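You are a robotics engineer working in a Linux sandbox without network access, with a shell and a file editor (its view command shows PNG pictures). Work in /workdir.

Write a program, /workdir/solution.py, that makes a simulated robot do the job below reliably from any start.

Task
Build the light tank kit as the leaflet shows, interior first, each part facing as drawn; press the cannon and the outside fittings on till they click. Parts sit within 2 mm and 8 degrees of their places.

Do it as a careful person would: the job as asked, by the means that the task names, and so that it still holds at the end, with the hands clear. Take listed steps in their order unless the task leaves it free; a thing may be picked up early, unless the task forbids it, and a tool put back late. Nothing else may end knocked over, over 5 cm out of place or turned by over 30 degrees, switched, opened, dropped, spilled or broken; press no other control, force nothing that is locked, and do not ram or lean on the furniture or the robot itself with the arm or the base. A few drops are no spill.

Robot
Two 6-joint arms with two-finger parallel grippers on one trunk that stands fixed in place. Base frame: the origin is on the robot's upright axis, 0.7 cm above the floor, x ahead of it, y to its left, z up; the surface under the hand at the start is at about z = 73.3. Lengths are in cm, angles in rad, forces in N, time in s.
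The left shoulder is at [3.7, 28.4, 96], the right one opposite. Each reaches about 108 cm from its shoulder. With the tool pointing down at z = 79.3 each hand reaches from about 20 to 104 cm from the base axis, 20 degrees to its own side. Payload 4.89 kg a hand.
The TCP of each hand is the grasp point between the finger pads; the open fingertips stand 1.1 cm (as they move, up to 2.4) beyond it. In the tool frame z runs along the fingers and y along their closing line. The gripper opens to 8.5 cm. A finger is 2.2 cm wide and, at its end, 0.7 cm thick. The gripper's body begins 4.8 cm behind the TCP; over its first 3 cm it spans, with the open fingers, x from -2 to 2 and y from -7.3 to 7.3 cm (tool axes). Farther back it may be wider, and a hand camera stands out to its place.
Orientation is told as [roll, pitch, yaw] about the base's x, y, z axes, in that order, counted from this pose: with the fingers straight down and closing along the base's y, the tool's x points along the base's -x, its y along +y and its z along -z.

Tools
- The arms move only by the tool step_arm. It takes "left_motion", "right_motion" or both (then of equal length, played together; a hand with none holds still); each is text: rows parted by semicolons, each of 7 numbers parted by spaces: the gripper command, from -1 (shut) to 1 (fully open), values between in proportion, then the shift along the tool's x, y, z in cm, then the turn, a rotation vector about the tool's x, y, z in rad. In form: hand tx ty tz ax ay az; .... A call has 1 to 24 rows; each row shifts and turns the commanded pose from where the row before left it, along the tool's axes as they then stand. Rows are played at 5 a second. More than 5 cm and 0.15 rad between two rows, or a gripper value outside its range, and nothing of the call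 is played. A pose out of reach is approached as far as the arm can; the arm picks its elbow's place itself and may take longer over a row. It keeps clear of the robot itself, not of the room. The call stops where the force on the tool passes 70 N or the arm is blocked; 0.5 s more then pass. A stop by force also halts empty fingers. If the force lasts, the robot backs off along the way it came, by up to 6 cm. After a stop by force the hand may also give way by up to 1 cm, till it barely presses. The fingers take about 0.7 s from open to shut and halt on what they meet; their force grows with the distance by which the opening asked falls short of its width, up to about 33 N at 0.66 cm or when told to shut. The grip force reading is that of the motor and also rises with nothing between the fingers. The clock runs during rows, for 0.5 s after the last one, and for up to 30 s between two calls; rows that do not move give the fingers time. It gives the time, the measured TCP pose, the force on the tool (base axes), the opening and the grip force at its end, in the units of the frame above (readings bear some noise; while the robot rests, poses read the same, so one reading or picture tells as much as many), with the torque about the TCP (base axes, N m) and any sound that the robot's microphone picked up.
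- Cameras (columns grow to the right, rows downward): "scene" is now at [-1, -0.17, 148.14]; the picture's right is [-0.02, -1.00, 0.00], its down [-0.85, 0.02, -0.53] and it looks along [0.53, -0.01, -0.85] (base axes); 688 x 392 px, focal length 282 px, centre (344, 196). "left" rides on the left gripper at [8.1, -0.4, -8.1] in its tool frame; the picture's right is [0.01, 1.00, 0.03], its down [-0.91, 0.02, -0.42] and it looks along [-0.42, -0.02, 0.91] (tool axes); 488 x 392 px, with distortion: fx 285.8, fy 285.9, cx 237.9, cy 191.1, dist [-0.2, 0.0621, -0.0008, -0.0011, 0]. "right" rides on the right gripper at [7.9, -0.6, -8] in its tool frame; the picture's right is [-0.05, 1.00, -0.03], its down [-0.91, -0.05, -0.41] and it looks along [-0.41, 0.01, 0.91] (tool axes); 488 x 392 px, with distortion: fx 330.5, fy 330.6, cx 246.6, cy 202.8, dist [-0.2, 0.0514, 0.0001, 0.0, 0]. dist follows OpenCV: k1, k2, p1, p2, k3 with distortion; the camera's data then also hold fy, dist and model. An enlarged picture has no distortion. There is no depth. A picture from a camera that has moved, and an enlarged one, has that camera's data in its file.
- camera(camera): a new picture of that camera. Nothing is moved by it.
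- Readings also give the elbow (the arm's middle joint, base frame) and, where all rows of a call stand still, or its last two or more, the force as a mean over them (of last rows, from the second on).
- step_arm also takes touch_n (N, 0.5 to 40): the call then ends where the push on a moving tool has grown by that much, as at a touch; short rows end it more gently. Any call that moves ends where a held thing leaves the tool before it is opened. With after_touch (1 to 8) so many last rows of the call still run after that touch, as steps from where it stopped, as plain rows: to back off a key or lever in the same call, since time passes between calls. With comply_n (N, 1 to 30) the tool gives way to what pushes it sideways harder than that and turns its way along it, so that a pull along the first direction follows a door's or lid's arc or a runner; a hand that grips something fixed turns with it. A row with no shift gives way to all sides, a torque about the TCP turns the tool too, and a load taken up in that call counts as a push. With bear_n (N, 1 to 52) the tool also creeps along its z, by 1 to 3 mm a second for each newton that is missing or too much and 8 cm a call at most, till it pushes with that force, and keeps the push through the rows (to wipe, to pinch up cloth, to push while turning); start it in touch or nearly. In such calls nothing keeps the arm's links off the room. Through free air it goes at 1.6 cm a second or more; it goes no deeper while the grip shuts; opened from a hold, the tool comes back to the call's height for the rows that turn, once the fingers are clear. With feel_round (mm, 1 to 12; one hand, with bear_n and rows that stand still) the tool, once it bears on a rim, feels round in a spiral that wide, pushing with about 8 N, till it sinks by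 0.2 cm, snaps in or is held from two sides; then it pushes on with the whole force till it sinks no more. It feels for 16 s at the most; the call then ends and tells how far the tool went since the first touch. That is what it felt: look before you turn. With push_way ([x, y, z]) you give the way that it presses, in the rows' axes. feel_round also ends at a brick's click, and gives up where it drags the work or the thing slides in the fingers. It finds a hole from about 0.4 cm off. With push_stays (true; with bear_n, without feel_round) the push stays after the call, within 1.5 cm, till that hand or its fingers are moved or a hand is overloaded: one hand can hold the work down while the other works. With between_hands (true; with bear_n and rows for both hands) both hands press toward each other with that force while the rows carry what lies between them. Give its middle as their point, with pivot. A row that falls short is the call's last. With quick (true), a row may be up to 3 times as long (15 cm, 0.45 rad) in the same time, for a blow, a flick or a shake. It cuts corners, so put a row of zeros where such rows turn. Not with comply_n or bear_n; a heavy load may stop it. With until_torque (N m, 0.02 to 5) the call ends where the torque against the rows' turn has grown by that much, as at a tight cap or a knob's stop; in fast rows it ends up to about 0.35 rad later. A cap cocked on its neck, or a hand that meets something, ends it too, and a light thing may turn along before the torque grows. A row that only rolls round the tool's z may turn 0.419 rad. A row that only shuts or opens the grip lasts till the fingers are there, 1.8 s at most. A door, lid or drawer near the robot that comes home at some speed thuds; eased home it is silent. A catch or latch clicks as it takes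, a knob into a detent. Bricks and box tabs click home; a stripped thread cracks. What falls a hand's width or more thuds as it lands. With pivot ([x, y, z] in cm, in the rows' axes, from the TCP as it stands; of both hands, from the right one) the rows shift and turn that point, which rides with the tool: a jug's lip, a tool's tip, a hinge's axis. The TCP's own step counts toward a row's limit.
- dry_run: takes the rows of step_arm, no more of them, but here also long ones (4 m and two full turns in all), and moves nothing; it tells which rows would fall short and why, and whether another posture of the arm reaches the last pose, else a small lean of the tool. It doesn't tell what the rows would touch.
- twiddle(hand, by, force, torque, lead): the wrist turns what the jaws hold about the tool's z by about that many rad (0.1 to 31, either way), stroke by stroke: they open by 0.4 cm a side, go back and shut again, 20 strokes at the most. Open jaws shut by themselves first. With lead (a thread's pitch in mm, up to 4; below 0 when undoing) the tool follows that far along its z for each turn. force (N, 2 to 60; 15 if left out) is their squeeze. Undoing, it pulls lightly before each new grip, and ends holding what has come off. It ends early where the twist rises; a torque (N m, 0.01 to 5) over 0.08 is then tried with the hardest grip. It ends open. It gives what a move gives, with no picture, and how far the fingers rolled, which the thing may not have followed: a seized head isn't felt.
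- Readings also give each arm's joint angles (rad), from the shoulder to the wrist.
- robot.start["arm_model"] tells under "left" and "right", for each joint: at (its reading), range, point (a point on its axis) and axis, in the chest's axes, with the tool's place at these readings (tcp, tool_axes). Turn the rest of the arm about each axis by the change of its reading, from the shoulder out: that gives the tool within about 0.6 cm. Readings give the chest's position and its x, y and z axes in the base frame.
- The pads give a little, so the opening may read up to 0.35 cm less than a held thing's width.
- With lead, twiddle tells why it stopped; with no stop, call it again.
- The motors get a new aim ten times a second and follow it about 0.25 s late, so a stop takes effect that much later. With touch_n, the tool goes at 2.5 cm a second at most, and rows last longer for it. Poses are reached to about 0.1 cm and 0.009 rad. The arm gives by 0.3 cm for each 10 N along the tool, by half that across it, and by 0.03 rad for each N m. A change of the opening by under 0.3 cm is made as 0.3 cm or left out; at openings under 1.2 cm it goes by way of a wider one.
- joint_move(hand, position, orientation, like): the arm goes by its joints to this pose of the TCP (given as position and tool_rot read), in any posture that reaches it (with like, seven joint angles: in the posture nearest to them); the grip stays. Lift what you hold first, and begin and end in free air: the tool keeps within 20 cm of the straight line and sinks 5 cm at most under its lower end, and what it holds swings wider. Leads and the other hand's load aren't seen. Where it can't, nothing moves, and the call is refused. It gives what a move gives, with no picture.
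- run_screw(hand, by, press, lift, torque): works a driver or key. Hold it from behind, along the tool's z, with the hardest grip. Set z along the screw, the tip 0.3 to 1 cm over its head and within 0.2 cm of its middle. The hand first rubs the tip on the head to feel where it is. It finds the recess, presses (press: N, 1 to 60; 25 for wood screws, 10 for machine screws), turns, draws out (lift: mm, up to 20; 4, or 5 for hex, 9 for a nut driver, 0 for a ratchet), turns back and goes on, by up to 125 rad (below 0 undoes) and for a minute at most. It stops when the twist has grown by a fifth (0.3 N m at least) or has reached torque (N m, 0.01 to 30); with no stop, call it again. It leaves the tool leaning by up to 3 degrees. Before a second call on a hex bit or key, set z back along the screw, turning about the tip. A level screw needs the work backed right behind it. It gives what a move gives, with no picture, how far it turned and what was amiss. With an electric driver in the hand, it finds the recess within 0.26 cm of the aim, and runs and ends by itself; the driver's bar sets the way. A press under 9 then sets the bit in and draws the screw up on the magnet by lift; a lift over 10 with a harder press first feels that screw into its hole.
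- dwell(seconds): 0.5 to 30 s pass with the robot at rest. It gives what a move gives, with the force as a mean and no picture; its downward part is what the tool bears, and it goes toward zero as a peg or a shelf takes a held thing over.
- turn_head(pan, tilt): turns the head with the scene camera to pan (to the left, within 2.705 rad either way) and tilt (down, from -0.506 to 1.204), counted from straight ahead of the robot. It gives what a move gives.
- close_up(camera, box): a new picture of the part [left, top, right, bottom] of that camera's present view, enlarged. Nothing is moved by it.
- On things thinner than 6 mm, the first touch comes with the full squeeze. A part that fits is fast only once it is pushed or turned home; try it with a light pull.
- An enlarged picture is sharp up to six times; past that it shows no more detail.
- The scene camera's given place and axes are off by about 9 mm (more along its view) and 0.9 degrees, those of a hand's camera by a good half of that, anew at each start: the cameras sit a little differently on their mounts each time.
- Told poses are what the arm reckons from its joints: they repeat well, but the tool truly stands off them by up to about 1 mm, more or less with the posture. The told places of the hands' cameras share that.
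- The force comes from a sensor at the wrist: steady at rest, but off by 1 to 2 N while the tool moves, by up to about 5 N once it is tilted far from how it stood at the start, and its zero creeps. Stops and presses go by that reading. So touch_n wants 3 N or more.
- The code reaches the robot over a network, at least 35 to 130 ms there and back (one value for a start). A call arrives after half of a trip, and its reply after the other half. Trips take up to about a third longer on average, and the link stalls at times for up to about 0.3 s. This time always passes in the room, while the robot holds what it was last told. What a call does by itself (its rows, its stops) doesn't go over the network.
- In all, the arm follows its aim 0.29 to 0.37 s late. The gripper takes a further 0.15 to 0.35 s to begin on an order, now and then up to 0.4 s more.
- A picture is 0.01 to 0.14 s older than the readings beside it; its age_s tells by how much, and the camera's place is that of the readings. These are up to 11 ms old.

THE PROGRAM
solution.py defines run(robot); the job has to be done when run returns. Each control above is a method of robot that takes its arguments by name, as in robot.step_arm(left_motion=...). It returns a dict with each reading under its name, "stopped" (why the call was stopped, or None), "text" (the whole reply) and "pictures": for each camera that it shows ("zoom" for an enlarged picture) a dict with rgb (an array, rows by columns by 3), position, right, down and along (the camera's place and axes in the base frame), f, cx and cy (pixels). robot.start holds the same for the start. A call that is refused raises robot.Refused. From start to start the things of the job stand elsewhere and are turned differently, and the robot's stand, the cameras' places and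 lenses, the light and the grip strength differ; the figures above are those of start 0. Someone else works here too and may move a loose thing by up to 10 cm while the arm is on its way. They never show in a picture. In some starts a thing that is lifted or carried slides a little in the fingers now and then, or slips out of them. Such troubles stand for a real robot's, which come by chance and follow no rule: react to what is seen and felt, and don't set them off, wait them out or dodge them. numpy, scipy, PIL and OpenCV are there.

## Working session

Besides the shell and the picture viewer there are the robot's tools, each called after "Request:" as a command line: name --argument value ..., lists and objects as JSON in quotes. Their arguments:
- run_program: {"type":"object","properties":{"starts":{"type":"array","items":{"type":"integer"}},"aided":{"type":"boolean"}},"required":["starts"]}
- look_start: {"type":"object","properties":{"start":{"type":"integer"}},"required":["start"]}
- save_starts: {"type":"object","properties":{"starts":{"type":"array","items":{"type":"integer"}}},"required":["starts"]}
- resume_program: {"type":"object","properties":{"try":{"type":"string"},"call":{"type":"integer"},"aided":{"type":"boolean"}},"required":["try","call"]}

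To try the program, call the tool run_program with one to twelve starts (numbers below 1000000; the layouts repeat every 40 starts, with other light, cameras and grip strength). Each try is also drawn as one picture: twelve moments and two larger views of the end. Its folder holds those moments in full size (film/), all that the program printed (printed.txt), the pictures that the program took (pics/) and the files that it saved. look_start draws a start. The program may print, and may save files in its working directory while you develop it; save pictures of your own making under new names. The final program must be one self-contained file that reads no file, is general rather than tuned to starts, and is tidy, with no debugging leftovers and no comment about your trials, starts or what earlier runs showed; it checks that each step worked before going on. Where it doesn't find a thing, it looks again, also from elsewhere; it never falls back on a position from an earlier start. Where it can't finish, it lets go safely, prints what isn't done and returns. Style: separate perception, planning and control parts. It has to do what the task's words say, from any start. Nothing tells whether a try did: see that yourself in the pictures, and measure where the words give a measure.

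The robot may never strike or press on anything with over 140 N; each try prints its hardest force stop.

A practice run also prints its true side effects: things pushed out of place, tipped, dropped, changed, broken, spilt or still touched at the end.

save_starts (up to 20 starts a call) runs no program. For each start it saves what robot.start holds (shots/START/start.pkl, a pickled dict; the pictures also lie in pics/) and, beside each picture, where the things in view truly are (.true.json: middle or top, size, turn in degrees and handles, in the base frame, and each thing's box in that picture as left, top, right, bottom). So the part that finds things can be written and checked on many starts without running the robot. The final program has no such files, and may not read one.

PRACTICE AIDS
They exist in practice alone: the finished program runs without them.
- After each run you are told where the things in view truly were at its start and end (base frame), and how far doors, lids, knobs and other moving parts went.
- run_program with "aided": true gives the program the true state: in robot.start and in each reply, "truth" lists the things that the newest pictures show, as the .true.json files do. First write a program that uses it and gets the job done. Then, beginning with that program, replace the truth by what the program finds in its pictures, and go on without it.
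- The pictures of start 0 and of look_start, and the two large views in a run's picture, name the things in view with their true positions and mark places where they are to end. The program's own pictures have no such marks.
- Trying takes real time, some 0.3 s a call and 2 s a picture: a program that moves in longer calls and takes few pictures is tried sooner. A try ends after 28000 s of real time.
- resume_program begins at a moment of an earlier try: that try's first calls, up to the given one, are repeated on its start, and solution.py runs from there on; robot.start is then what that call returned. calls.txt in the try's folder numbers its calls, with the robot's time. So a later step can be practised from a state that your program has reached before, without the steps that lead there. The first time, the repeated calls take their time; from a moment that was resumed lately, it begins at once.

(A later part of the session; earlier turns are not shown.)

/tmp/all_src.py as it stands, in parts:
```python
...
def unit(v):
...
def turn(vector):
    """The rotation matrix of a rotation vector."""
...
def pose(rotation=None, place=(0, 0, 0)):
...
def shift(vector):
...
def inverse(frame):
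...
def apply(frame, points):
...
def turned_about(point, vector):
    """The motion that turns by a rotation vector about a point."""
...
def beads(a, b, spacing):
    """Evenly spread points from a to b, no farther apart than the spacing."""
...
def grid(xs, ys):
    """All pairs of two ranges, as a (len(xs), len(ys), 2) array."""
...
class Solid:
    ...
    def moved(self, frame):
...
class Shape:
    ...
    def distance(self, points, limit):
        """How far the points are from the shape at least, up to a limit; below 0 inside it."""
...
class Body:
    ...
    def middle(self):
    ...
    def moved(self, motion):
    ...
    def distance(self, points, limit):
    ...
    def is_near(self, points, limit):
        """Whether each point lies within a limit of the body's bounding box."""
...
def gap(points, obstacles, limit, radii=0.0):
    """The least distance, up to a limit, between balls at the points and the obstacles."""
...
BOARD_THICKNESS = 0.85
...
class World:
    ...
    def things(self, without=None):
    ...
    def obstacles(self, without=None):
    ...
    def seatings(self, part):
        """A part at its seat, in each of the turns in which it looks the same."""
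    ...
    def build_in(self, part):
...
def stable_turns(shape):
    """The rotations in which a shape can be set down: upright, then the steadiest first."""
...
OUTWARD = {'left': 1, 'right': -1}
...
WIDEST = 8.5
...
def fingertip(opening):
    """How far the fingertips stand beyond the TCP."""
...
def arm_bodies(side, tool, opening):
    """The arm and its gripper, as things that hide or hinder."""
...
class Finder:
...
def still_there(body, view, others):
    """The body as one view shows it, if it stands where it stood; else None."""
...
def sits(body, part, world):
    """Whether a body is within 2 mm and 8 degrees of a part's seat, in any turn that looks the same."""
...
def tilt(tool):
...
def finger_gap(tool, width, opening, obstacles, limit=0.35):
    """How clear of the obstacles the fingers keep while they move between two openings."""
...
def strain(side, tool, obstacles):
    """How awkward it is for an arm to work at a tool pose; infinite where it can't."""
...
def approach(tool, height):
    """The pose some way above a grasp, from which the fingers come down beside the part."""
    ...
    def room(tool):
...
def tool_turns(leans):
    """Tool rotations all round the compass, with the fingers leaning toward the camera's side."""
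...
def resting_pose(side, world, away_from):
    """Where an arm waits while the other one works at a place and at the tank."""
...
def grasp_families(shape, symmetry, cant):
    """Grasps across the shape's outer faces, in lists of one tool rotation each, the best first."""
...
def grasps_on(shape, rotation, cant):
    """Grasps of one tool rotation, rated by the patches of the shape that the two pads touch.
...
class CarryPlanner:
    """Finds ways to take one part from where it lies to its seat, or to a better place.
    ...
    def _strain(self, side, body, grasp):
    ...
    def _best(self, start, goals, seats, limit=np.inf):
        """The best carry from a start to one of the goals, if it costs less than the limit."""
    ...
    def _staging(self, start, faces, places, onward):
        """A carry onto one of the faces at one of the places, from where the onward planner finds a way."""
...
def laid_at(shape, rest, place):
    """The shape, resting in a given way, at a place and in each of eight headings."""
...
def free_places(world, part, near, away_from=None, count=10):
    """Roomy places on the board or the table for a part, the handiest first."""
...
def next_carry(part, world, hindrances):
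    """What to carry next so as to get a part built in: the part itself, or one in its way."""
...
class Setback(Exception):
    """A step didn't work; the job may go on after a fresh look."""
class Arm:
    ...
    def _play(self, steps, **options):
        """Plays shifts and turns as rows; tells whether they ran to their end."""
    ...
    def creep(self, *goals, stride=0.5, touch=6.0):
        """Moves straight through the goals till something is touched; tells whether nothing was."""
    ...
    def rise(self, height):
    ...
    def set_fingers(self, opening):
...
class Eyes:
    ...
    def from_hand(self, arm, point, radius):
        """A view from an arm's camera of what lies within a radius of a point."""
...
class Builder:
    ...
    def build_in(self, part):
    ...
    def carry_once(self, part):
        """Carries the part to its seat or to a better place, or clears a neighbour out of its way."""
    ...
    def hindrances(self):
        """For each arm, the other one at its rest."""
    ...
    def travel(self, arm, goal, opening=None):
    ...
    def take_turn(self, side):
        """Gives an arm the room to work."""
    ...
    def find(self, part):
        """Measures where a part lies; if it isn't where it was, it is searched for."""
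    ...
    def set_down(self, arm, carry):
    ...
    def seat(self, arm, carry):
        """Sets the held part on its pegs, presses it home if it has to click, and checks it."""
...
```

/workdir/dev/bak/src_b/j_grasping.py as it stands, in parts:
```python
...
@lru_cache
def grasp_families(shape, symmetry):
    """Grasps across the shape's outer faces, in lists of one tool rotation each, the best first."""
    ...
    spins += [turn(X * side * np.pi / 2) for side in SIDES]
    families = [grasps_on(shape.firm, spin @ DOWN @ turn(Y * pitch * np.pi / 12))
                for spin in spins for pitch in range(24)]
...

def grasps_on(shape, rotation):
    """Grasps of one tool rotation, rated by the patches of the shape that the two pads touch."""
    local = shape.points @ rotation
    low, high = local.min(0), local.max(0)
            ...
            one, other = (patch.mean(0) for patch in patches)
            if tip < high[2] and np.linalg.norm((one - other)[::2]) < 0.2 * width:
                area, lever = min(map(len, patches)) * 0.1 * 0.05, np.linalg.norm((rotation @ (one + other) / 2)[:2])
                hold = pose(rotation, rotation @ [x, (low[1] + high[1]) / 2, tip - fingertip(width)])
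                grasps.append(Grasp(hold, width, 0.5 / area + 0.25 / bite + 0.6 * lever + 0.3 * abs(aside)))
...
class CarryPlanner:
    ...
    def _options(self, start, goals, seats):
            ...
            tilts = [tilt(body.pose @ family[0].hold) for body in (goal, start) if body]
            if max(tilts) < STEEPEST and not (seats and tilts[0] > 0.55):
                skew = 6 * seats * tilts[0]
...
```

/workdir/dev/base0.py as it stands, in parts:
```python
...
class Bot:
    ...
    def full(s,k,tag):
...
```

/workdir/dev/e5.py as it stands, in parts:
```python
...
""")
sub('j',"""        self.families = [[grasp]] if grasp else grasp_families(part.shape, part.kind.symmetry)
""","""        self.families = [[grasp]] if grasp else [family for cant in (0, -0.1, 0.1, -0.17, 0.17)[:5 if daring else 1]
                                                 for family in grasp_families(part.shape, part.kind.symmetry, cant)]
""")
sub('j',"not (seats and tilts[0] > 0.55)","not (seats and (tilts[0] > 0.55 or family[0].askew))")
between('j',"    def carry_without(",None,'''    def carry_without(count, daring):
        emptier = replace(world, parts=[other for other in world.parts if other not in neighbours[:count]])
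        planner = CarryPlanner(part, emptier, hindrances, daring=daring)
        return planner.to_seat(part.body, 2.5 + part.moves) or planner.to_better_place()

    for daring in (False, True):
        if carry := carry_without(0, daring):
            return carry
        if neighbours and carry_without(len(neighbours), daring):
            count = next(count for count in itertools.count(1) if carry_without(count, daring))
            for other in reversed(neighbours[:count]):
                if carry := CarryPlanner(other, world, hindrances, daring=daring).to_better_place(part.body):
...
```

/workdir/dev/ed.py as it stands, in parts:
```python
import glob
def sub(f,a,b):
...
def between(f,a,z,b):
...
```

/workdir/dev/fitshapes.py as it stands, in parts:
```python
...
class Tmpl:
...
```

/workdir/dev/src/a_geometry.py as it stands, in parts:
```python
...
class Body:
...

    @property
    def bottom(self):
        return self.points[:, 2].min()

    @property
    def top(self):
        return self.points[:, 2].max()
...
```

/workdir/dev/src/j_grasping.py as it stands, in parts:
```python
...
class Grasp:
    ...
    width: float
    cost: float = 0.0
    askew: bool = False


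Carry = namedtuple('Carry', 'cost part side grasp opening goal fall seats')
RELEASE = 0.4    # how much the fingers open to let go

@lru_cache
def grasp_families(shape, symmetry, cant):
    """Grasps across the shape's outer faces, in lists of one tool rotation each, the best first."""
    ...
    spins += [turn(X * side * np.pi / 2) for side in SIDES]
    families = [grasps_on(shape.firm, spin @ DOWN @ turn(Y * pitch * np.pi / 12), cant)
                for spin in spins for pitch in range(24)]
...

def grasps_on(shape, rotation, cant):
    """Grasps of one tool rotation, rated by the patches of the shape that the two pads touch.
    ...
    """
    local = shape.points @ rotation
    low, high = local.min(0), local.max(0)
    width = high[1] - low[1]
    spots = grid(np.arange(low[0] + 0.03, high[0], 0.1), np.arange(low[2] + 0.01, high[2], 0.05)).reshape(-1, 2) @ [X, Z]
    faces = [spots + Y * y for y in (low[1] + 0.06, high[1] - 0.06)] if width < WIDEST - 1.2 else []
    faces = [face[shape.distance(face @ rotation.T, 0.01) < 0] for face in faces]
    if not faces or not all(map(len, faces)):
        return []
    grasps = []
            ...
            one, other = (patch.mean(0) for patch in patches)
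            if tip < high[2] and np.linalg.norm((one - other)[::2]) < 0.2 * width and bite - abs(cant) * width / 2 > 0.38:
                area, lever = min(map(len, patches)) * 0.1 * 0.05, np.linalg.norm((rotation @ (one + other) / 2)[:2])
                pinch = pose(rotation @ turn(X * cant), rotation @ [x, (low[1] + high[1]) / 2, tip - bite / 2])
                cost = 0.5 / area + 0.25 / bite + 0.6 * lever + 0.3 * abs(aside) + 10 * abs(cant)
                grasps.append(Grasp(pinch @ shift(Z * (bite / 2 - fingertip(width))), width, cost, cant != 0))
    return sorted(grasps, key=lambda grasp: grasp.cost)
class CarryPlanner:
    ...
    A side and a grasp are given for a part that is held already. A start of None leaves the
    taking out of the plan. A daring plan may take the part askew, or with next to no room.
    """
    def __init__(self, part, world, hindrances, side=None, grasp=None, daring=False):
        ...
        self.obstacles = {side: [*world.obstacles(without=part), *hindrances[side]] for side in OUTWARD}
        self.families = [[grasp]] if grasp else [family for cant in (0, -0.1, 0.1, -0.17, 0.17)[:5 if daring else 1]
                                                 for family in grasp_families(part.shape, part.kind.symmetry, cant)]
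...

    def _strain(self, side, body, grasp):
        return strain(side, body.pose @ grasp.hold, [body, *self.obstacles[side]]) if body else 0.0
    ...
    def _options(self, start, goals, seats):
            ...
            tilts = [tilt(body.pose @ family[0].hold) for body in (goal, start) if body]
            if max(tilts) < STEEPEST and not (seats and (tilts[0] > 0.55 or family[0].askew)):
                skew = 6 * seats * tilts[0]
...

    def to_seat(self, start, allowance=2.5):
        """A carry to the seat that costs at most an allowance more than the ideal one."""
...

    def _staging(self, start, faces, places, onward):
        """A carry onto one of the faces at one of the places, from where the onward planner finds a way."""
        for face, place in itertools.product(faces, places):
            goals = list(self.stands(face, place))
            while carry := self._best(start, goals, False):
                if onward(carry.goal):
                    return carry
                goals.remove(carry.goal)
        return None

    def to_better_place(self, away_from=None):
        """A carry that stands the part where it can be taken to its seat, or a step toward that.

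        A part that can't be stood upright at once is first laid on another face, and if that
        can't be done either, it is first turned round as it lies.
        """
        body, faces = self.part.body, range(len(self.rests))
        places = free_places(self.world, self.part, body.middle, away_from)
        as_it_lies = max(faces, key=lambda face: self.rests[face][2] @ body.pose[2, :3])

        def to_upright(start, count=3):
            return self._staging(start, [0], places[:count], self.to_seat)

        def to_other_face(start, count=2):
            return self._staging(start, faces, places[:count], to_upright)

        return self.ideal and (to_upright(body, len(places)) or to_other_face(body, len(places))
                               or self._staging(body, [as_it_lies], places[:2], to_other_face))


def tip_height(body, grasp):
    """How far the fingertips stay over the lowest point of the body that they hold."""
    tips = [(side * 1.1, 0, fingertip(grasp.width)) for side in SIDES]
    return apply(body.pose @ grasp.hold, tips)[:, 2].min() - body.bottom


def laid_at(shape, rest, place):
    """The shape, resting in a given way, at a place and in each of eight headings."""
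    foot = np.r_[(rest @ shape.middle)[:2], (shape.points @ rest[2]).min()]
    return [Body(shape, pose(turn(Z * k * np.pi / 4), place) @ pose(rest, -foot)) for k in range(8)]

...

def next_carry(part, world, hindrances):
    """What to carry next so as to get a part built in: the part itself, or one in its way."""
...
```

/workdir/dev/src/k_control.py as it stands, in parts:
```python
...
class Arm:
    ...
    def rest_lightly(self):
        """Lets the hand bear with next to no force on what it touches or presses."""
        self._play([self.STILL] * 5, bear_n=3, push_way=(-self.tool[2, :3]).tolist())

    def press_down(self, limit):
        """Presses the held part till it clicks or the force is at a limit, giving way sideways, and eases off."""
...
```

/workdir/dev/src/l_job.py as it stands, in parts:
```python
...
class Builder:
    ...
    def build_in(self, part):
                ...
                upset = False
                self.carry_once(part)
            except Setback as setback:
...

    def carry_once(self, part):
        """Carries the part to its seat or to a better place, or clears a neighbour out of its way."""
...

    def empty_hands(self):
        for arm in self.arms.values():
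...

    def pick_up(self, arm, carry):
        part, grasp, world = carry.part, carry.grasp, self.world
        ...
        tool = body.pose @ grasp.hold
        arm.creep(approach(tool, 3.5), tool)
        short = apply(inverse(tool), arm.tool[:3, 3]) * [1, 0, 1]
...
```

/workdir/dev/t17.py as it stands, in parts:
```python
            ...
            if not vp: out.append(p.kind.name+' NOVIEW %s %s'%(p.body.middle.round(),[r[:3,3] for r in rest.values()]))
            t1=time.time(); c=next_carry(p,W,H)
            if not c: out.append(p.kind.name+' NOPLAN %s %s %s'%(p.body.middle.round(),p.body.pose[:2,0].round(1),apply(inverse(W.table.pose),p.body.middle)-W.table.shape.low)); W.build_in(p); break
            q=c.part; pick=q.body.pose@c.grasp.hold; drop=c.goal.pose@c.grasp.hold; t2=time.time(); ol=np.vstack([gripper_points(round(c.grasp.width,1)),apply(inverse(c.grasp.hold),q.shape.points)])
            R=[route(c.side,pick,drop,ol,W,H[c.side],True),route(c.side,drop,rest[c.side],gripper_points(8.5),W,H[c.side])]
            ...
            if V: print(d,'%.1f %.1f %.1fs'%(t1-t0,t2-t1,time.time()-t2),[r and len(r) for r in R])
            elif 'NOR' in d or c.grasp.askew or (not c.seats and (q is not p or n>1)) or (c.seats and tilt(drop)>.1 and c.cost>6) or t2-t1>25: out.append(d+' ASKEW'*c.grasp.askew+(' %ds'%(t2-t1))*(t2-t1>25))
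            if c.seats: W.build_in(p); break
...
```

```bash
cd /workdir/dev && cat > e8.py <<'EOF'
from ed import *
# no canted grasps
sub('j',"    cost: float = 0.0\n    askew: bool = False\n","    cost: float = 0.0\n")
sub('j',"RELEASE = 0.4 ","Drag = namedtuple('Drag', 'part side tool way')\nRELEASE = 0.4 ")
sub('j',"def grasp_families(shape, symmetry, cant):","def grasp_families(shape, symmetry):")
sub('j',"turn(Y * pitch * np.pi / 12), cant)","turn(Y * pitch * np.pi / 12))")
between('j',"def grasps_on(shape, rotation, cant):","    local = shape.points",'''def grasps_on(shape, rotation):
    """Grasps of one tool rotation, rated by the patches of the shape that the two pads touch."""
''')
sub('j',"""    spots = grid(np.arange(low[0] + 0.03, high[0], 0.1), np.arange(low[2] + 0.01, high[2], 0.05)).reshape(-1, 2) @ [X, Z]
    faces = [spots + Y * y for y in (low[1] + 0.06, high[1] - 0.06)] if width < WIDEST - 1.2 else []
    faces = [face[shape.distance(face @ rotation.T, 0.01) < 0] for face in faces]
    if not faces or not all(map(len, faces)):
""","""    if width > WIDEST - 1.2:
        return []
    spots = grid(np.arange(low[0] + 0.03, high[0], 0.1), np.arange(low[2] + 0.01, high[2], 0.05))
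    faces = [spots.reshape(-1, 2) @ [X, Z] + Y * y for y in (low[1] + 0.06, high[1] - 0.06)]
    faces = [face[shape.distance(face @ rotation.T, 0.01) < 0] for face in faces]
    if not all(map(len, faces)):
""")
sub('j'," < 0.2 * width and bite - abs(cant) * width / 2 > 0.38:"," < 0.2 * width:")
sub('j',"pose(rotation @ turn(X * cant), rotation @ [x,","pose(rotation, rotation @ [x,")
sub('j'," + 0.3 * abs(aside) + 10 * abs(cant)"," + 0.3 * abs(aside)")
sub('j',", width, cost, cant != 0))",", width, cost))")
sub('j',"A daring plan may take the part askew, or with next to no room.","A daring plan may take the part with next to no room for the fingers.")
between('j',"        self.families = [[grasp]] if grasp","    def _strain(",'''        self.families = [[grasp]] if grasp else grasp_families(part.shape, part.kind.symmetry)
        self.seats, self.rests = world.seatings(part), stable_turns(part.shape)
        self.strain, self.taking, self.stands = map(lru_cache(None), (self._strain, self._taking, self._stands))
        self.dead_ends = set()

    def _has_room(self, body, room):
        """Whether the part can stand so, clear of other things and of the board's edge."""
        ground = self.world.ground(body.points + 0.8 * room * unit(body.points - body.middle))
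        return (gap(body.skeleton, self.world.things(without=self.part), room) >= room
                and np.abs(ground - body.bottom).max() < BOARD_THICKNESS / 2)

    def _stands(self, face, place):
        """The part on one of its faces at a place, in those headings in which there is room for it."""
        return [body for body in laid_at(self.part.shape, self.rests[face], place) if self._has_room(body, 1.0)]

''')
sub('j',"not (seats and (tilts[0] > 0.55 or family[0].askew)):","not (seats and tilts[0] > 0.55):")
sub('j','''    def to_seat(self, start, allowance=2.5):''','''    def can_take(self, body):
        return bool(self._best(body, [body], False))

    def to_seat(self, start, allowance=2.5):''')
between('j',"    def _staging(","def tip_height",'''    def _staging(self, start, faces, places, onward):
        """A carry onto one of the faces at one of the places, from where the onward planner finds a way."""
        for face, place in itertools.product(faces, places):
            while carry := self._best(start, [goal for goal in self.stands(face, place)
                                              if (goal, onward) not in self.dead_ends], False):
                if onward(carry.goal):
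                    return carry
                self.dead_ends.add((carry.goal, onward))
        return None

    def to_better_place(self, away_from=None):
        """A carry that stands the part where it can be taken to its seat, or a step toward that.

        A part that can't be stood upright at once is first laid on another face, and if that
        can't be done either, it is first turned round as it lies.
        """
        body, faces = self.part.body, range(len(self.rests))
        if not self.ideal or not self.can_take(body):
            return None
        places = free_places(self.world, self.part, body.middle, away_from)
        as_it_lies = max(faces, key=lambda face: self.rests[face][2] @ body.pose[2, :3])

        def to_upright(start, count=3):
            return self._staging(start, [0], places[:count], self.to_seat)

        def to_other_face(start, count=2):
            return self._staging(start, faces, places[:count], to_upright)

        return (to_upright(body, len(places)) or to_other_face(body, len(places))
                or self._staging(body, [as_it_lies], places[:2], to_other_face))

    def _touches(self):
        """Arms and tool poses with which the shut fingers rest on the part's top, the easiest first."""
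        body, touches = self.part.body, []
        over = np.r_[apply(body.pose, body.shape.centre_of_mass)[:2], body.top + 1]
        for rotation in tool_turns((0, 0.6, -0.6, 0.9, -0.9)):
            tools = (pose(rotation, over - Z * depth) @ shift(-Z * fingertip(0))
                     for depth in np.arange(0, body.top - body.bottom, 0.2))
            for tool in itertools.islice((tool for tool in tools if finger_gap(tool, 0, 0, [body]) < 0.1), 1):
                touches += [(strain(side, tool, self.obstacles[side]), side, tool) for side in self.sides]
        return [(side, tool) for cost, side, tool in sorted(touches, key=lambda touch: touch[0]) if cost < np.inf]

    def drag(self):
        """A pull by its top that brings a part that can't be taken to where it can, or None."""
        body = self.part.body
        touches = [] if self.can_take(body) else self._touches()
        for length, angle in itertools.product((3, 5, 8, 12) if touches else (), np.arange(16) * np.pi / 8):
            way = turn(Z * angle) @ X * length
            steps = [shift(step) for step in beads(0 * way, way, 1.0)]
            if all(self._has_room(body.moved(step), 0.4) for step in steps[1:]) \\
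                    and self.world.table.is_near(body.points + way, np.array([-2, -2, 20])).all() \\
                    and all(self.can_take(body.moved(step)) for step in steps[-2:]):
                for side, tool in touches:
                    if all(finger_gap(step @ tool, 0, 0, self.things) > 0.3
                           and strain(side, step @ tool, self.obstacles[side]) < np.inf for step in steps):
                        return Drag(self.part, side, tool, way)
        return None


''')
between('j',"def next_carry(",None,'''def next_move(part, world, hindrances):
    """The next step toward building a part in: a carry of it or of a part in its way, or a drag."""
    others = [other for other in world.parts if other.body and other is not part]
    others.sort(key=lambda other: gap(part.body.points, [other.body], 30))

    def carry_without(count, daring):
        emptier = replace(world, parts=[other for other in world.parts if other not in others[:count]])
        planner = CarryPlanner(part, emptier, hindrances, daring=daring)
        return planner.to_seat(part.body, 2.5 + part.moves) or planner.to_better_place()

    def carry_or_clearing(daring):
        carry = carry_without(0, daring)
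        if carry or not others or not carry_without(len(others), daring):
            return carry
        count = next(count for count in itertools.count(1) if carry_without(count, daring))
        clearings = (CarryPlanner(other, world, hindrances, daring=daring).to_better_place(part.body)
                     for other in reversed(others[:count]))
        return next(filter(None, clearings), None)

    return carry_or_clearing(False) or CarryPlanner(part, world, hindrances).drag() or carry_or_clearing(True)


''')
sub('k','''    def press_down(self, limit):''','''    def wipe(self, way):
        """Moves the hand a way over the table while it bears lightly on what it touches."""
        count = int(np.linalg.norm(way) / 0.5) + 1
        self._play([np.r_[way / count @ self.tool[:3, :3], 0, 0, 0]] * count, bear_n=4, push_way=self.downward)

    def press_down(self, limit):''')
sub('k',"push_way=(-self.tool[2, :3]).tolist())","push_way=self.downward)")
sub('k','''    @property
    def force(self):''','''    @property
    def downward(self):
        return (-self.tool[2, :3]).tolist()

    @property
    def force(self):''')
between('l',"    def carry_once(","    def empty_hands",'''    def move_once(self, part):
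        """Brings the part to its seat or to a better place, or clears a neighbour out of its way."""
        self.find(part)
        if not part.kind.clicks and sits(part.body, part, self.world):
            return self.world.build_in(part)
        move = next_move(part, self.world, self.hindrances())
        if move and move.part is not part:
            self.find(move.part)
            move = part.body and next_move(part, self.world, self.hindrances())
        if not move:
            raise Setback('there is no way to take it')
        arm = self.take_turn(move.side)
        if isinstance(move, Drag):
            return self.drag(arm, move)
        self.pick_up(arm, move)
        if move.seats:
            self.seat(arm, move)
        else:
            self.set_down(arm, move)

''')
sub('l',"self.carry_once(part)","self.move_once(part)")
between('l',"    def pick_up(","        arm.creep(approach(tool, 3.5), tool)",'''    def last_look(self, arm, part):
        """Checks from a hand that is about to touch a part that it still lies as it did."""
        view = self.eyes.from_hand(arm, part.body.middle, part.shape.radius + 1)
        part.body = still_there(part.body, view, [self.world.board, *self.world.things(without=part)])
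        if not part.body:
            raise Setback('it has moved')

    def drag(self, arm, drag):
        arm.set_fingers(0)
        self.travel(arm, shift(5 * Z) @ drag.tool)
        self.last_look(arm, drag.part)
        if arm.creep(shift(-Z) @ drag.tool, stride=0.3, touch=4.0):
            raise Setback('it is not felt where it is seen')
        arm.wipe(drag.way)
        arm.rise(3.0)
        drag.part.body = drag.part.body.moved(shift(drag.way))

    def pick_up(self, arm, carry):
        part, grasp, world = carry.part, carry.grasp, self.world
        self.travel(arm, approach(part.body.pose @ grasp.hold, 4.5), carry.opening)
        self.last_look(arm, part)
        tool = part.body.pose @ grasp.hold
''')
EOF
python e8.py && cat tracing.py && sed -i 's/next_carry/next_move/g; s/ or c.grasp.askew//; s/+. ASKEW.\*c.grasp.askew//' t17.py t29.py t27.py tracing.py && sed -i 's/carry_once/move_once/g' tracing.py; cat t27.py; python tr.py '018_start25' '.' 400 | tail -12 | cut -c1-220
```

```text
# ---- development tracing (not part of the final program) ----
import time as _time, pickle as _pickle, traceback as _tb
from PIL import Image as _Image
np.set_printoptions(suppress=True, precision=2, linewidth=200)
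_LOG = open('trace.txt', 'w'); _T0 = _time.time(); _N = [0]; _REC = []; _B = [None]; _TRUTH = {}
def _say(*a): print('[%4d p%d]' % (_time.time() - _T0, _N[0]), *a, file=_LOG, flush=True)
def _d(a, b):
    o = inverse(b) @ a; return '%s %sdeg' % (o[:3, 3], np.degrees(turn_vector(o)).round(1))
def _name(shape): return next((p.kind.name for p in _B[0].world.parts if p.shape is shape), '?')
def _state():
    w = _B[0].world
    box = lambda b: (b.shape.low, b.shape.high, b.pose)
    return w and dict(t=box(w.table), b=box(w.board), l=w.leaflet.pose, h=w.tank.pose, size=w.parts[0].size if w.parts else 1,
                      parts=[(p.body and p.body.pose, p.built_in) for p in w.parts],
                      arms={k: (a.tool, a.opening, a.part and w.parts.index(a.part), a.grasp and (a.grasp.hold, a.grasp.width)) for k, a in _B[0].arms.items()},
                      errors=_B[0].eyes.errors, greens=dict(_B[0].eyes.greens))
class _Robot:
    def __init__(s, r): s.r = r; s.start = r.start; s.Refused = r.Refused
    def __getattr__(s, n):
        def f(**k):
            if _N[0] > 420: raise RuntimeError('dev picture limit')
            r = getattr(s.r, n)(**k)
            for c, p in r.get('pictures', {}).items():
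                _N[0] += 1
                _REC.append(dict(n=_N[0], cam=k.get('camera'), pic={a: b for a, b in p.items() if a != 'rgb'}, state=_state(), truth=r.get('truth'), where=[x.name for x in _tb.extract_stack()][-9:]))
            if n == 'step_arm' and (r['stopped'] or r.get('heard') or 'bear_n' in k or 'push' in [x.name for x in _tb.extract_stack(limit=4)]):
                side = 'left' if 'left_motion' in k else 'right'
                _say('     ', side, 'bear%s' % k['bear_n'] if 'bear_n' in k else 'push' * ('touch_n' not in k), str(r['stopped'] or '')[:95].replace('the force on the tool ', ''), r.get('heard', ''), np.array(r[side + '_position']), r[side + '_contact_force'], r[side + '_opening'])
            return r
        return f
def _wrap(owner, name, after=None, before=None):
    old = owner[name] if isinstance(owner, dict) else getattr(owner, name)
    def new(*a, **k):
        if before: before(*a, **k)
        r = old(*a, **k)
        if after: after(r, *a, **k)
        return r
    owner.__setitem__(name, new) if isinstance(owner, dict) else setattr(owner, name, new)
_G = globals()
_wrap(Builder, '__init__', before=lambda s, r: _B.__setitem__(0, s))
_wrap(_G, 'measure_hull', lambda r, *a: r and _say('CAL', r[0].pose[:3, 3], '%.2f size %.4f' % (np.degrees(heading(r[0].pose[:3, 0])), r[1]), ' '.join('%s%.2f' % x for x in measure_hull.seen[0]), measure_hull.seen[1], {k: _d(e, np.eye(4)) for k, e in r[2].items()}))
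_wrap(_G, 'sight_parts', lambda r, v, *a: _say(' seen%d' % len(v), '; '.join('%s %.2f' % (p.kind.name, s.likeness) + (' %s t%d' % (s.body.middle.round(1), np.degrees(np.arccos(min(s.body.pose[2, 2], 1))))) * bool(len(v) > 1 or s.likeness < .45) for p, s in r.items()), '| unseen', [p.kind.name for p in a[1] if p not in r]))
def _carry(c, *a):
    if not c: return _say(' NO CARRY')
    h = c.grasp.hold
    _say('CARRY %s %s c%.1f t%d/%d %s z%.2f w%.2f f%.2f o%.1f %s' % (c.part.kind.name, c.side, c.cost, np.degrees(tilt(c.part.body.pose @ h)), np.degrees(tilt(c.goal.pose @ h)), 'XYZ'[np.abs(h[:3, 1]).argmax()], apply(h, [0, 0, fingertip(c.grasp.width)])[2], c.grasp.width, c.fall, c.opening - c.grasp.width, 'SEAT' if c.seats else 'MOVE %s' % c.goal.middle))
_wrap(_G, 'next_carry', _carry)
_wrap(Builder, 'pick_up', lambda r, s, arm, c: _say('  held %.2f' % arm.opening, _d(arm.grasp.hold, c.grasp.hold)))
_wrap(_G, 'sight_load', lambda r, v, load, tool, t: _say('  load', ' | '.join('%.2f %s' % (s.likeness, _d(s.body.pose @ inverse(load.pose) @ tool, tool)) + '*' * (s.body is r) for s in sight_load.seen)))
_wrap(_G, 'sight_seated', lambda r, v, p, w: _say('  seated' + ' NOT' * (not sits(r, p, w)), ' | '.join('%.2f %s' % (s.likeness, _d(s.body.pose, w.seated(p).pose)) + '*' * (s.body is r) for s in sight_seated.seen)))
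_wrap(_G, 'sight_stray', lambda s, v, p, *a: _say(' STRAY %s %.2f' % (p.kind.name, s.likeness), s.body and (s.body.middle.round(1), s.body.pose[:3, 2])))
_wrap(Arm, 'follow', lambda r, a, tools, **k: r and np.abs(a.tool - tools[-1])[:3, 3].max() > .6 and _say('  SHORT', a.side, tools[-1][:3, 3], _d(a.tool, tools[-1]), np.array(posture(a.side, tools[-1], False)[:3])))
def _sighting(r, body, *a, **k):
    caller = _tb.extract_stack(limit=3)[0].name; w = _B[0].world
    if caller == 'sight_load_and_tank': _say('  tank %.2f' % r.likeness, _d(body.pose, w.tank.pose))
    if caller == 'still_there': _say('  pre %.2f' % r.likeness, [_d(body.pose, b.pose) for b in w.things() if b.shape is body.shape][0])
_wrap(_G, 'sighting', _sighting)
_wrap(Arm, 'let_go', before=lambda a: _say('  let go at', _d(a.load.pose, _B[0].world.tank.pose @ a.part.seat), a.opening))
_wrap(Builder, 'calibrate_fingers', lambda r, s: _say('TIPS', [a.tip_error[2, 3].round(3) for a in s.arms.values()]))
_wrap(World, 'build_in', lambda r, w, p: _say('BUILT', p.kind.name))
_wrap(Setback, '__init__', before=lambda s, *a: _say('SETBACK', *a))
_run = run
def run(robot):
    try: _run(_Robot(robot))
    except Exception: print(_tb.format_exc()[-900:]); _say(_tb.format_exc())
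    finally:
        _pickle.dump(_REC, open('rec.pkl', 'wb')); _say('END')
_print = print
def print(*a, **k):
    if k or 'Stopped' in str(a) or 'Error' in str(a): _print(*[str(x)[:700 if k or 'Error' in str(a) else 100] for x in a], **k)
from lib import *
import collections,time
R=rec(sys.argv[1]); n=int(sys.argv[2]); W=recworld(R[n+1]); part=next(p for p in W.parts if not p.built_in); b=part.body
print(part.kind.name,b.middle,b.pose[:3,:3])
rests={s:resting_pose(s,W,b.middle) for s in OUTWARD}; H={'left':arm_bodies('right',rests['right'],WIDEST),'right':arm_bodies('left',rests['left'],WIDEST)}
P=CarryPlanner(part,W,H)
for f in P.families:
    tool=b.pose@f[0].hold
    if tilt(tool)>STEEPEST: continue
    for s in OUTWARD:
        st=posture(s,tool,False)
        if st.stretch>=1: continue
        print(s,'XYZ'[np.abs(f[0].hold[:3,1]).argmax()],'t%d'%np.degrees(tilt(tool)),'str %.2f roll %.2f'%(st.stretch,st.roll),'strain %.1f'%P.strain(s,b,f[0]),'armgap',[round(float(arm_gap(st,[o],3)),1) for o in (W.table,surroundings(W.table),W.leaflet,W.tank)],'room %.2f'%max(finger_gap(b.pose@g.hold,g.width,g.width+.6,P.things) for g in f if tip_height(b,g)>.1))
mont([draw(recview(R[k]),[b,W.board],[W.board]) for k in (n-1,n)],2,'v/a.png')
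p162 SETBACK there is no way to take it
p173 seen2 turret deck 0.71 [80 -47.4 75.3] t0 | unseen []
p173 NO CARRY
p173 SETBACK there is no way to take it
p184 seen2 turret deck 0.79 [80 -47.3 75.4] t0 | unseen []
p184 NO CARRY
p184 SETBACK there is no way to take it
p195 seen2 turret deck 0.74 [80 -47.4 75.3] t0 | unseen []
p195 NO CARRY
p195 SETBACK there is no way to take it
p195 SETBACK the turret deck could not be built in
p195 END
```

```bash
cd /workdir/dev && python - <<'EOF'
from ed import *
sub('tracing.py',"    h = c.grasp.hold\n","    if isinstance(c, Drag): return _say('DRAG', c.part.kind.name, c.side, 't%d' % np.degrees(tilt(c.tool)), c.tool[:3, 2], c.way)\n    h = c.grasp.hold\n")
sub('t17.py',"            q=c.part; pick","            if isinstance(c,Drag): out.append(p.kind.name+' DRAG'); p.body=p.body.moved(shift(c.way)); continue\n            q=c.part; pick")
EOF
cat > t32.py <<'EOF'
from lib import *
import time
R=rec(sys.argv[1]); W=recworld(R[int(sys.argv[2])]); other={'left':'right','right':'left'}
p=next(p for p in W.parts if not p.built_in); b0=p.body
for k in range(4):
    rest={k:resting_pose(k,W,p.body.middle) for k in OUTWARD}; H={k:arm_bodies(other[k],rest[other[k]],8.5) for k in OUTWARD}
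    t=time.time(); c=next_move(p,W,H); print('%.1fs'%(time.time()-t),end=' ')
    if not c: print('none'); break
    if isinstance(c,Drag): print('drag',c.side,c.tool[:3,2],c.way); p.body=p.body.moved(shift(c.way)); continue
    print(c.part.kind.name,c.side,c.cost,c.seats,c.goal.middle)
    if c.seats: break
    c.part.body=c.goal; c.part.moves+=1
im=np.full((700,900,3),255,np.uint8); f=lambda q: np.int32(np.column_stack([450-6*q[:,1],850-6*q[:,0]]))
for b in [W.table,W.board,b0,*W.things()]: cv2.polylines(im,[cv2.convexHull(f(b.points))],True,(255,0,0) if b is p.body else (0,0,255) if b is b0 else (0,0,0))
Image.fromarray(im[100:700,60:840]).save('v/a.png')
EOF
python t32.py 018_start25 174
```

```text
5.0s drag right [ 0.282 -0.489 -0.825] [-8.485  8.485  0.   ]
1.9s turret deck right 4.457695133067181 True [72.849  2.246 80.611]
```

```bash
cd /workdir/dev && cat > t33.py <<'EOF'
from lib import *
import time
other={'left':'right','right':'left'}; N=0; res=[]
for st in map(int,sys.argv[1:]):
    W=fakeworld(st); rng=np.random.default_rng(st+100)
    for p in W.parts:
        b0=p.body
        for _ in range(50):
            b=b0.moved(shift(turn(Z*rng.uniform(0,7))@X*rng.uniform(4,10))@turned_about(b0.middle,Z*rng.uniform(-.7,.7)))
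            g=W.ground(b.points); b=b.moved(shift(Z*(g.max()-b.bottom)))
            if np.ptp(g)==0 and gap(b.skeleton,W.things(without=p),1)>=1 and W.table.is_near(b.points,np.array([-1,-1,20])).all(): break
        p.body=b; N+=1
        rest={k:resting_pose(k,W,p.body.middle) for k in OUTWARD}; H={k:arm_bodies(other[k],rest[other[k]],8.5) for k in OUTWARD}
        if not CarryPlanner(p,W,H).can_take(b):
            t=time.time(); c=next_move(p,W,H)
            print(st,p.kind.name,b.middle.round(),(apply(inverse(W.table.pose),b.middle)-W.table.shape.low)[:2].round(),'NONE' if not c else 'drag %s'%c.way.round() if isinstance(c,Drag) else 'daring' if c.part is p else 'clear '+c.part.kind.name,'%ds'%(time.time()-t),flush=True)
            if not c: pickle.dump(b.pose,open(f'/tmp/none_{st}_{W.parts.index(p)}.pkl','wb'))
        W.build_in(p)
print(N,'cases')
EOF
timeout 570 ./par.sh t33.py $(seq 0 39); cat /tmp/o1.txt /tmp/o2.txt | wc -l
```

```text
2 crate [77.  6. 76.] [29. 67.] NONE 36s
10 turret [ 55. -51.  75.] [18. 12.] drag [2. 5. 0.] 0s
18 searchlight [ 33. -48.  75.] [ 6. 12.] drag [5. 0. 0.] 0s
20 nose deck [ 27. -53.  74.] [ 9. 12.] drag [3. 0. 0.] 0s
28 turret deck [ 74. -49.  75.] [30.  6.] drag [2. 5. 0.] 3s
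32 nose deck [ 33. -55.  76.] [11. 10.] drag [3. 0. 0.] 0s
36 turret deck [ 71. -47.  76.] [22. 12.] drag [0. 3. 0.] 3s
380 cases
9 turret deck [ 95. -47.  76.] [35.  8.] drag [-2.  2.  0.] 2s
11 turret [ 58. -47.  75.] [18. 10.] drag [2. 5. 0.] 0s
21 turret deck [ 97. -30.  75.] [43. 22.] drag [0. 3. 0.] 3s
27 drum [110. -16.  75.] [33. 15.] drag [-7.  3.  0.] 0s
31 crate [ 96. -53.  75.] [41. 13.] drag [3. 1. 0.] 1s
39 nose deck [104. -33.  75.] [27. 16.] drag [-3.  0.  0.] 0s
380 cases
15
```

```bash
cd /workdir/dev; python tr.py '018_start2' 'seen2.*(fuel cell|shell bin) 0.[1-4]' 6 | cut -c1-200; python tr.py '018_start12' 'seen[24].*(fuel cell|shell bin) 0.[1-4]|STRAY' 10 | cut -c1-200; cat t19.py; cat src/g_finding.py | sed -n 1,235p
```

```text
== 018_start2 [1614 p207] END
p41 seen2 shell bin 0.46 [72.4 -37.4 77.7] t0 | unseen []
p41 CARRY shell bin right c1.5 t0/0 Y z1.23 w3.19 f0.00 o1.1 SEAT
p42 SETBACK it has moved
p51 seen2 shell bin 0.38 [79.9 -35.4 77.6] t0 | unseen []
p53 seen4 shell bin 0.30 [80 -35.5 77.7] t0 | unseen []
p53 STRAY shell bin 0.29 (array([80 , -35.5, 77.6]), array([0., 0., 1.]))
== 018_start12 [1477 p181] END
p48 seen2 shell bin 0.45 [53.5 -39.1 77.1] t0 | unseen []
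p50 seen4 shell bin 0.43 [53.5 -39.1 77.1] t0 | unseen []
p50 STRAY shell bin 0.43 (array([53.5, -39.1, 77.1]), array([-0., 0., 1.]))
p50 CARRY shell bin right c1.2 t0/0 Y z1.26 w3.22 f0.00 o1.1 SEAT
p51 held 3.20 [0.01 0 0 ] [0 0 0.]d
p52 load 0.73 [0.02 -0.04 0 ] [0 0 0.2]d*
p53 load 0.70 [0 0.07 0 ] [0 0 -0.]d*
p53 right r13 changed by as [55.52 -2.84 80.56] [0.0, 0.5, 1.1] 3.2
p53 let go at [0.03 0.02 -0.03] [0 0 0.]d 3.2
p54 seated 0.61 [0.02 -0.01 0 ] [0 -0.1 0.2]d* | 0.60 [0.03 -0.01 0.03] [0 -0.6 0.2]d
# replay a stereo look: t19.py RUN n partname
from lib import *
R=rec(sys.argv[1]); ims=[]
for n in map(int,sys.argv[2].split(',')):
    V=[recview(R[n-1]),recview(R[n])]; W=recworld(R[n]); part=[p for p in W.parts if p.kind.name==sys.argv[3] and not p.built_in][0]; target=part.body
    radius=part.shape.radius+4.5
    parts=[part]+[o for o in W.parts if o is not part and not o.built_in and (not o.body or np.linalg.norm(o.body.middle-target.middle)<radius)]
    S=sight_parts(V,[Patch(v,target.middle,(radius,radius),PART_STEP) for v in V],parts,W)
    print('was',target.middle,target.pose[:3,2],[(t['centre'],t['yaw'],t['tilt']) for t in R[n]['truth'] or [] if t['name']==TN[sys.argv[3]]])
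    for s in sorted([s for s in sight_parts.all if s.body.shape is part.shape],key=lambda s:-s.likeness)[:6]: print('  %.2f'%s.likeness,s.body.middle,s.body.pose[:3,2],'%.2f'%edge_share(s.body,V,[W.board],4))
    ims+=[draw(v,[s.body for s in S.values()]+[W.board],[W.board]) for v in V]
mont(ims,2,'v/a.png',scale=1 if len(ims)<3 else .8)
# ======================================================================================
# Perception: finding things by their outlines and paints
# ======================================================================================

def tints(rgb):
    red, green, blue = np.moveaxis(np.log(np.asarray(rgb) + 8.0), -1, 0)
    return np.stack([red - green, blue - green, green], -1)


def paint_likeness(view, colours, expected, upness=None):
    """How well colours fit the expected paints (0 to 1); upness is the z of their faces' normals."""
    shade = 0.45 if upness is None else np.clip(1 - upness, 0, 1.2)[:, None]
    spread = np.array([0.1, 0.13, 0.65 if upness is None else 0.5]) * (1.6 if view.green is None else 1)
    green = tints([100, 103, 68]) if view.green is None else view.green
    off = tints(colours) - green - expected - shade * np.array([0.05, -0.08, -0.75])
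    vividness = np.linalg.norm(np.subtract(expected, PAINTS['grey'])[..., :2], axis=-1, keepdims=True)
    return 1 / (1 + (np.square(off / spread / np.maximum(2.6 * vividness, 1)).sum(-1) / 3) ** 2)


def surface_samples(body, view, others=(), count=16):
    """Colours, paints and upness at a grid of places where the view shows the body."""
    corners = np.clip(view.project(body.points), 0, view.size - 1)
    pixels = grid(*np.linspace(corners.min(0), corners.max(0), count).T).reshape(-1, 2)
    rays = view.rays(pixels)
    depth, solid, normal = body.cast(view.eye, rays)
    keep = solid >= 0
    keep[keep] = ~view.hidden(view.eye + rays[keep] * depth[keep, None], others)
    paints = np.array(body.shape.paints)[solid[keep]]
    return sample(view.tones, pixels[None])[0, keep], paints, normal[keep] @ body.pose[2, :3]


def paint_share(body, views, others=()):
    """The share of the body's visible surface that has the right colour in the views."""
    likenesses = []
    for view in views:
        colours, paints, upness = surface_samples(body, view, others)
        expected = np.reshape([PAINTS[paint] for paint in paints], (-1, 3))
        likenesses.extend(paint_likeness(view, colours, expected, upness))
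    return sum(likenesses) / (len(likenesses) + 2)


def green_of(body, views):
    """The tint of the body's green top faces in the views."""
    samples = [surface_samples(body, view, count=40) for view in views]
    return tints(np.median(np.vstack([colours[(paints == 'green') & (upness > 0.7)]
                                      for colours, paints, upness in samples]), axis=0))


Sighting = namedtuple('Sighting', 'likeness body')
NOTHING = Sighting(0.0, None)


def sighting(body, views, others=(), gap=4):
    return Sighting(edge_share(body, views, others, gap) * paint_share(body, views, others), body)


def best(sightings):
    return max(sightings, key=lambda seen: seen.likeness, default=NOTHING)


def preferring(usual, unusual):
    """The usual one of two sightings, unless the other is plainly better."""
    return unusual if unusual.likeness > 1.12 * usual.likeness + 0.05 else usual


class Patch:
    """A view laid flat on a level plane round a spot, as maps of its edges and paints.

    The patch's x points away from the camera; extent is how far from the spot it is searched.
    """

    DIRECTIONS, MARGIN, FINE = 8, 25, 3

    def __init__(self, view, spot, extent, step):
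        self.view, self.step = view, step
        self.frame = pose(turn(Z * heading(spot - view.eye)), spot)
        self.eye = apply(inverse(self.frame), view.eye)
        self.half = np.ceil(np.divide(extent, step)).astype(int)
        self.places = apply(self.frame, grid(*(np.arange(-n, n + 1) * step for n in self.half)) @ [X, Y])
        self.open = np.ones(self.places.shape[:2], bool)
        counts = (2 * (self.half + self.MARGIN) + 1) * self.FINE
        flat = grid(*((np.arange(n) - n // 2) * step / self.FINE for n in counts))
        pixels = view.project(spot + flat @ self.frame[:3, :2].T)
        picture, inside = sample(view.tones, pixels), view.shows(pixels)
        coarse = (slice(self.FINE // 2, None, self.FINE),) * 2
        maps = [(edges * inside)[coarse] for edges in self._edge_maps(np.sqrt(picture + 8))]
        maps += [paint_likeness(view, picture[coarse], tint) * inside[coarse] for tint in PAINTS.values()]
        self.windows = np.lib.stride_tricks.sliding_window_view(
            (255 * np.array(maps)).astype(np.uint8), 2 * self.half + 1, axis=(1, 2))

    def narrow(self, table, things):
        """Leaves those places open for the search that are on the table and show none of the things."""
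        self.open &= table.is_near(self.places, np.array([0, 0, 20]))
        beyond = 2 * self.places[self.open] - self.view.eye
        self.open[self.open] = ~self.view.hidden(beyond, things)

    def _edge_maps(self, picture):
        by_x, by_y = (cv2.Sobel(picture, -1, k, 1 - k, scale=1 / 8) for k in (0, 1))
        xx, yy, xy = (by_x * by_x).sum(2), (by_y * by_y).sum(2), (by_x * by_y).sum(2)
        rise = np.sqrt(np.hypot(xx - yy, 2 * xy))
        sharp = np.maximum(rise - 0.6 * cv2.blur(rise, (7, 7)) - np.median(rise), 0)
        strength, doubled = sharp / (sharp + 0.08), np.arctan2(2 * xy, xx - yy)
        for direction in np.arange(self.DIRECTIONS) * np.pi / self.DIRECTIONS:
            edges = strength * np.maximum(np.cos(doubled - np.float32(2 * direction)), 0) ** 2
            yield cv2.GaussianBlur(cv2.dilate(edges, np.ones((3, 3))), (0, 0), 1.0)


class Finder:
    """Slides a shape's outlines, for each way in which it may lie, over patches."""

    def __init__(self, shape, rests, symmetry, step):
        count = int(np.ceil(max(3.5 * shape.radius / step, 20) / 2) * 2)
        headings = [turn(Z * 2 * np.pi * k / count) for k in range(count)]
        self.shape, self.step, self.stencils = shape, step, {}
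        self.turns = [(rest, spin @ rotation) for rest, rotation in enumerate(rests)
                      for spin in headings[:count // symmetry if abs(rotation[2, 2]) > 0.99 else count]]

    def _stencil(self, rotation, eye):
        """Where, in a patch's maps, its edges and its paints are when its middle is at the spot."""
        def flat(points):
            return (eye + (points - eye) * eye[2] / (eye[2] - points[:, 2:]))[:, :2]

        def cells(channels, places):
            return (channels, *np.clip(np.round(places.T / self.step).astype(int) + Patch.MARGIN, 0, 2 * Patch.MARGIN))

        body = Body(self.shape, pose(rotation, -rotation @ self.shape.middle))
        points, tangents, plain = self.shape.outline(apply(inverse(body.pose), eye), self.step, 0.6 * self.step)
        chosen = np.diff(np.floor(np.cumsum(plain ** 2)), prepend=0) > 0
        points, tangents = apply(body.pose, points[chosen]), tangents[chosen] @ rotation.T
        places = flat(points)
        across = heading((flat(points + 0.01 * tangents) - places).T) + np.pi / 2
        directions = np.round(across * Patch.DIRECTIONS / np.pi).astype(int) % Patch.DIRECTIONS
        spots = grid(*np.linspace(places.min(0), places.max(0), 10)[1:-1].T).reshape(-1, 2)
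        solid = body.cast(eye, unit(spots @ [X, Y] - eye))[1]
        paints = np.array([Patch.DIRECTIONS + list(PAINTS).index(paint) for paint in self.shape.paints])
        return cells(directions, places), cells(paints[solid[solid >= 0]], spots[solid >= 0])

    def proposals(self, patch, count):
        """The likeliest places of the shape in the patch, roughly."""
        key = round(6 * patch.eye[0] / patch.eye[2]), round(3 * np.log(patch.eye[2]))
        if key not in self.stencils:
            self.stencils[key] = [self._stencil(rotation, patch.eye) for _, rotation in self.turns]
        found = []
        for (rest, rotation), stencil in zip(self.turns, self.stencils[key]):
            edges, paints = (patch.windows[cells].sum(0, np.float32) / (255 * len(cells[0]) + 1) for cells in stencil)
            scores = edges * paints * patch.open
            place = (np.unravel_index(scores.argmax(), scores.shape) - patch.half) * self.step @ [X, Y]
            found.append((scores.max(), rest, rotation, place))
        chosen = []
        for score, rest, rotation, place in sorted(found, key=lambda item: -item[0]):
            if len(chosen) < count and not any(
                    rest == other[1] and np.trace(rotation @ other[2].T) > 2.5
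                    and np.linalg.norm(place - other[3]) < 4 * self.step for other in chosen):
                chosen.append((score, rest, rotation, place))
        return [Sighting(score, Body(self.shape, patch.frame @ pose(rotation, place - rotation @ self.shape.middle)))
                for score, _, rotation, place in chosen]


PART_STEP = 1 / 3


@lru_cache
def part_finder(shape, symmetry):
    return Finder(shape, resting_turns(shape, symmetry), symmetry, PART_STEP)


def slid_to(body, eye, level):
    """The body moved along the line of sight till its lowest point is at the level."""
    sight = body.middle - eye
    return body.moved(shift(sight * (level - body.bottom) / sight[2]))


def leanings(body, board):
    """The body tipped as it may be with one side on the board and the other on the table."""
    rims = board.shape.planes[0][np.abs(board.shape.planes[0][:, 2]) < 0.5]
    outward = board.pose[:3, :3] @ rims[np.argmax(rims @ inverse(board.pose) @ np.r_[body.middle, 1]), :3]
    slopes = BOARD_THICKNESS / np.ptp(body.points @ outward) / np.array([1.1, 0.7])
    return [body.moved(turned_about(body.middle, np.cross(Z, outward) * slope)) for slope in slopes]


def laid_down(body, view, world, others):
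    """The best fit of a body that is slid along the line of sight onto the board or the table."""
    points = slid_to(body, view.eye, world.level - 0.4).points
    levels = set(world.ground(points + 0.5 * unit(points - points.mean(0))))
    tries = [(slid_to(body, view.eye, level), RESTING) for level in levels]
    if len(levels) > 1:
        tries += [(slid_to(tipped, view.eye, min(levels)), LEANING) for tipped in leanings(body, world.board)]
    return best(part_sighting(fit(start, [view], others, (0.5, 0.3, 0.2, 0.12), slack, 5), [view], others)
                for start, slack in tries)


def stereo_sighting(body, views, world, others, reaches=(0.5, 0.25, 0.1, 0.05)):
    """A body fitted to several views. It is less likely the more it floats or is sunk into something."""
    likeness, body = free = part_sighting(fit(body, views, others, reaches), views, others)
    if likeness > 0.25 and 0.97 < body.pose[2, 2] < 0.9999:
        righted = body.moved(turned_about(body.middle, turn_between(body.pose[:3, 2], Z)))
        likeness, body = preferring(part_sighting(fit(righted, views, others, reaches[-3:], LEVEL), views, others), free)
    firm = Body(body.shape.firm, body.pose)
    unfooted = np.clip(0, *(gap(each.skeleton, [world.table, *others], 1.0) for each in (body, firm)))
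    for level in (world.level, world.table.pose[2, 3]):
        if abs(level - body.bottom) < 0.3 and firm.bottom - body.bottom < 0.1:
            body = slid_to(body, np.mean([view.eye for view in views], axis=0), level)
    return Sighting(likeness / (1 + (unfooted / 0.42) ** 4), body)


def part_sighting(body, views, others):
    """A sighting that favours parts that stand upright, the more so the fewer the views."""
    return Sighting(sighting(body, views, others).likeness * (1 - 0.15 / len(views) ** 2 * (not body.upright)), body)


def flips(body, symmetry):
    """The body turned about each of its axes to where it may look much the same."""
    return [Body(body.shape, body.pose @ turned_about(body.shape.firm.middle, axis * np.pi))
            for axis in (X, Y, Z / symmetry) if body]


def overlap(body, other):
    """Whether two bodies take up much of the same room."""
    return any((a.distance((b.skeleton + b.middle) / 2, 0.1) < 0).mean() > 0.3
               for a, b in ((body, other), (other, body)))


def clash(body, other, views):
    """Whether a body can't be where the views seem to show it, given the other one."""
    return other.is_near(body.middle, 15) and (overlap(body, other) or any(
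        all(a.hides(view.eye, b.skeleton).mean() > 0.75 for view in views)
        for a, b in ((body, other), (other, body))))


def sight_parts(views, patches, parts, world):
    """Where the views show the given parts, as a dict of sightings; the plainest are taken first."""
    known = [world.board, world.tank, world.leaflet, *(p.body for p in world.parts if p.body and p not in parts)]
    found = {}
    for least, count in ((0.62, 6), (0.42, 10), (0.2, 14)):
        sightings = []
```

```bash
cd /workdir/dev && python t19.py 018_start2 51,53 'shell bin'; sed -n '/^def shell_bin_solids/,/^def /p;/^def fuel_cell_solids/,/^def /p' src/c_shapes.py
```

```text
was [ 80.096 -35.643  77.641] [ 0.    -0.005  1.   ] [([79.9, -35.4, 77.5], -99.0, 0)]
  0.38 [ 79.887 -35.385  77.647] [-0.002  0.004  1.   ] 0.60
  0.38 [ 79.887 -35.385  77.647] [-0.002  0.004  1.   ] 0.60
  0.38 [ 79.887 -35.385  77.647] [-0.002  0.004  1.   ] 0.60
  0.38 [ 79.886 -35.377  77.654] [-0.001  0.008  1.   ] 0.61
  0.38 [ 79.886 -35.377  77.654] [-0.001  0.008  1.   ] 0.61
  0.38 [ 79.886 -35.377  77.654] [-0.001  0.008  1.   ] 0.61
was [ 80.096 -35.643  77.641] [ 0.    -0.005  1.   ] [([79.9, -35.4, 77.5], -99.0, 0)]
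  0.39 [ 80.013 -35.493  77.66 ] [-0.011  0.005  1.   ] 0.55
  0.39 [ 80.013 -35.493  77.66 ] [-0.011  0.005  1.   ] 0.55
  0.39 [ 80.013 -35.493  77.66 ] [-0.011  0.005  1.   ] 0.55
  0.38 [ 79.998 -35.488  77.641] [-0. -0.  1.] 0.53
  0.38 [ 79.998 -35.488  77.641] [-0. -0.  1.] 0.53
  0.38 [ 79.998 -35.488  77.641] [-0. -0.  1.] 0.53
def shell_bin_solids():
    shell = lathe('brass', [(0.33, 2.1), (0.33, 2.89), (0.05, 3.7)], facets=12)
    return [block('lining', 1.7, 1.6, (0, 2.1)), *holes(0, 0.9),
            *(shell.at(x, y) for x in (-1.2, -0.4, 0.4, 1.2) for y in (-1.1, 0, 1.1))]


def engine_solids():
def fuel_cell_solids():
    return [block('red', 0.8, 1.8, (0, 3.4)), rod('black', 0.35, 3.4, 3.7), *holes(0, 0.8),
            *(block('steel', 0.82, 0.125, (0.01, 3.42)).at(y=side * 1.1) for side in SIDES)]


def rails(x):
```

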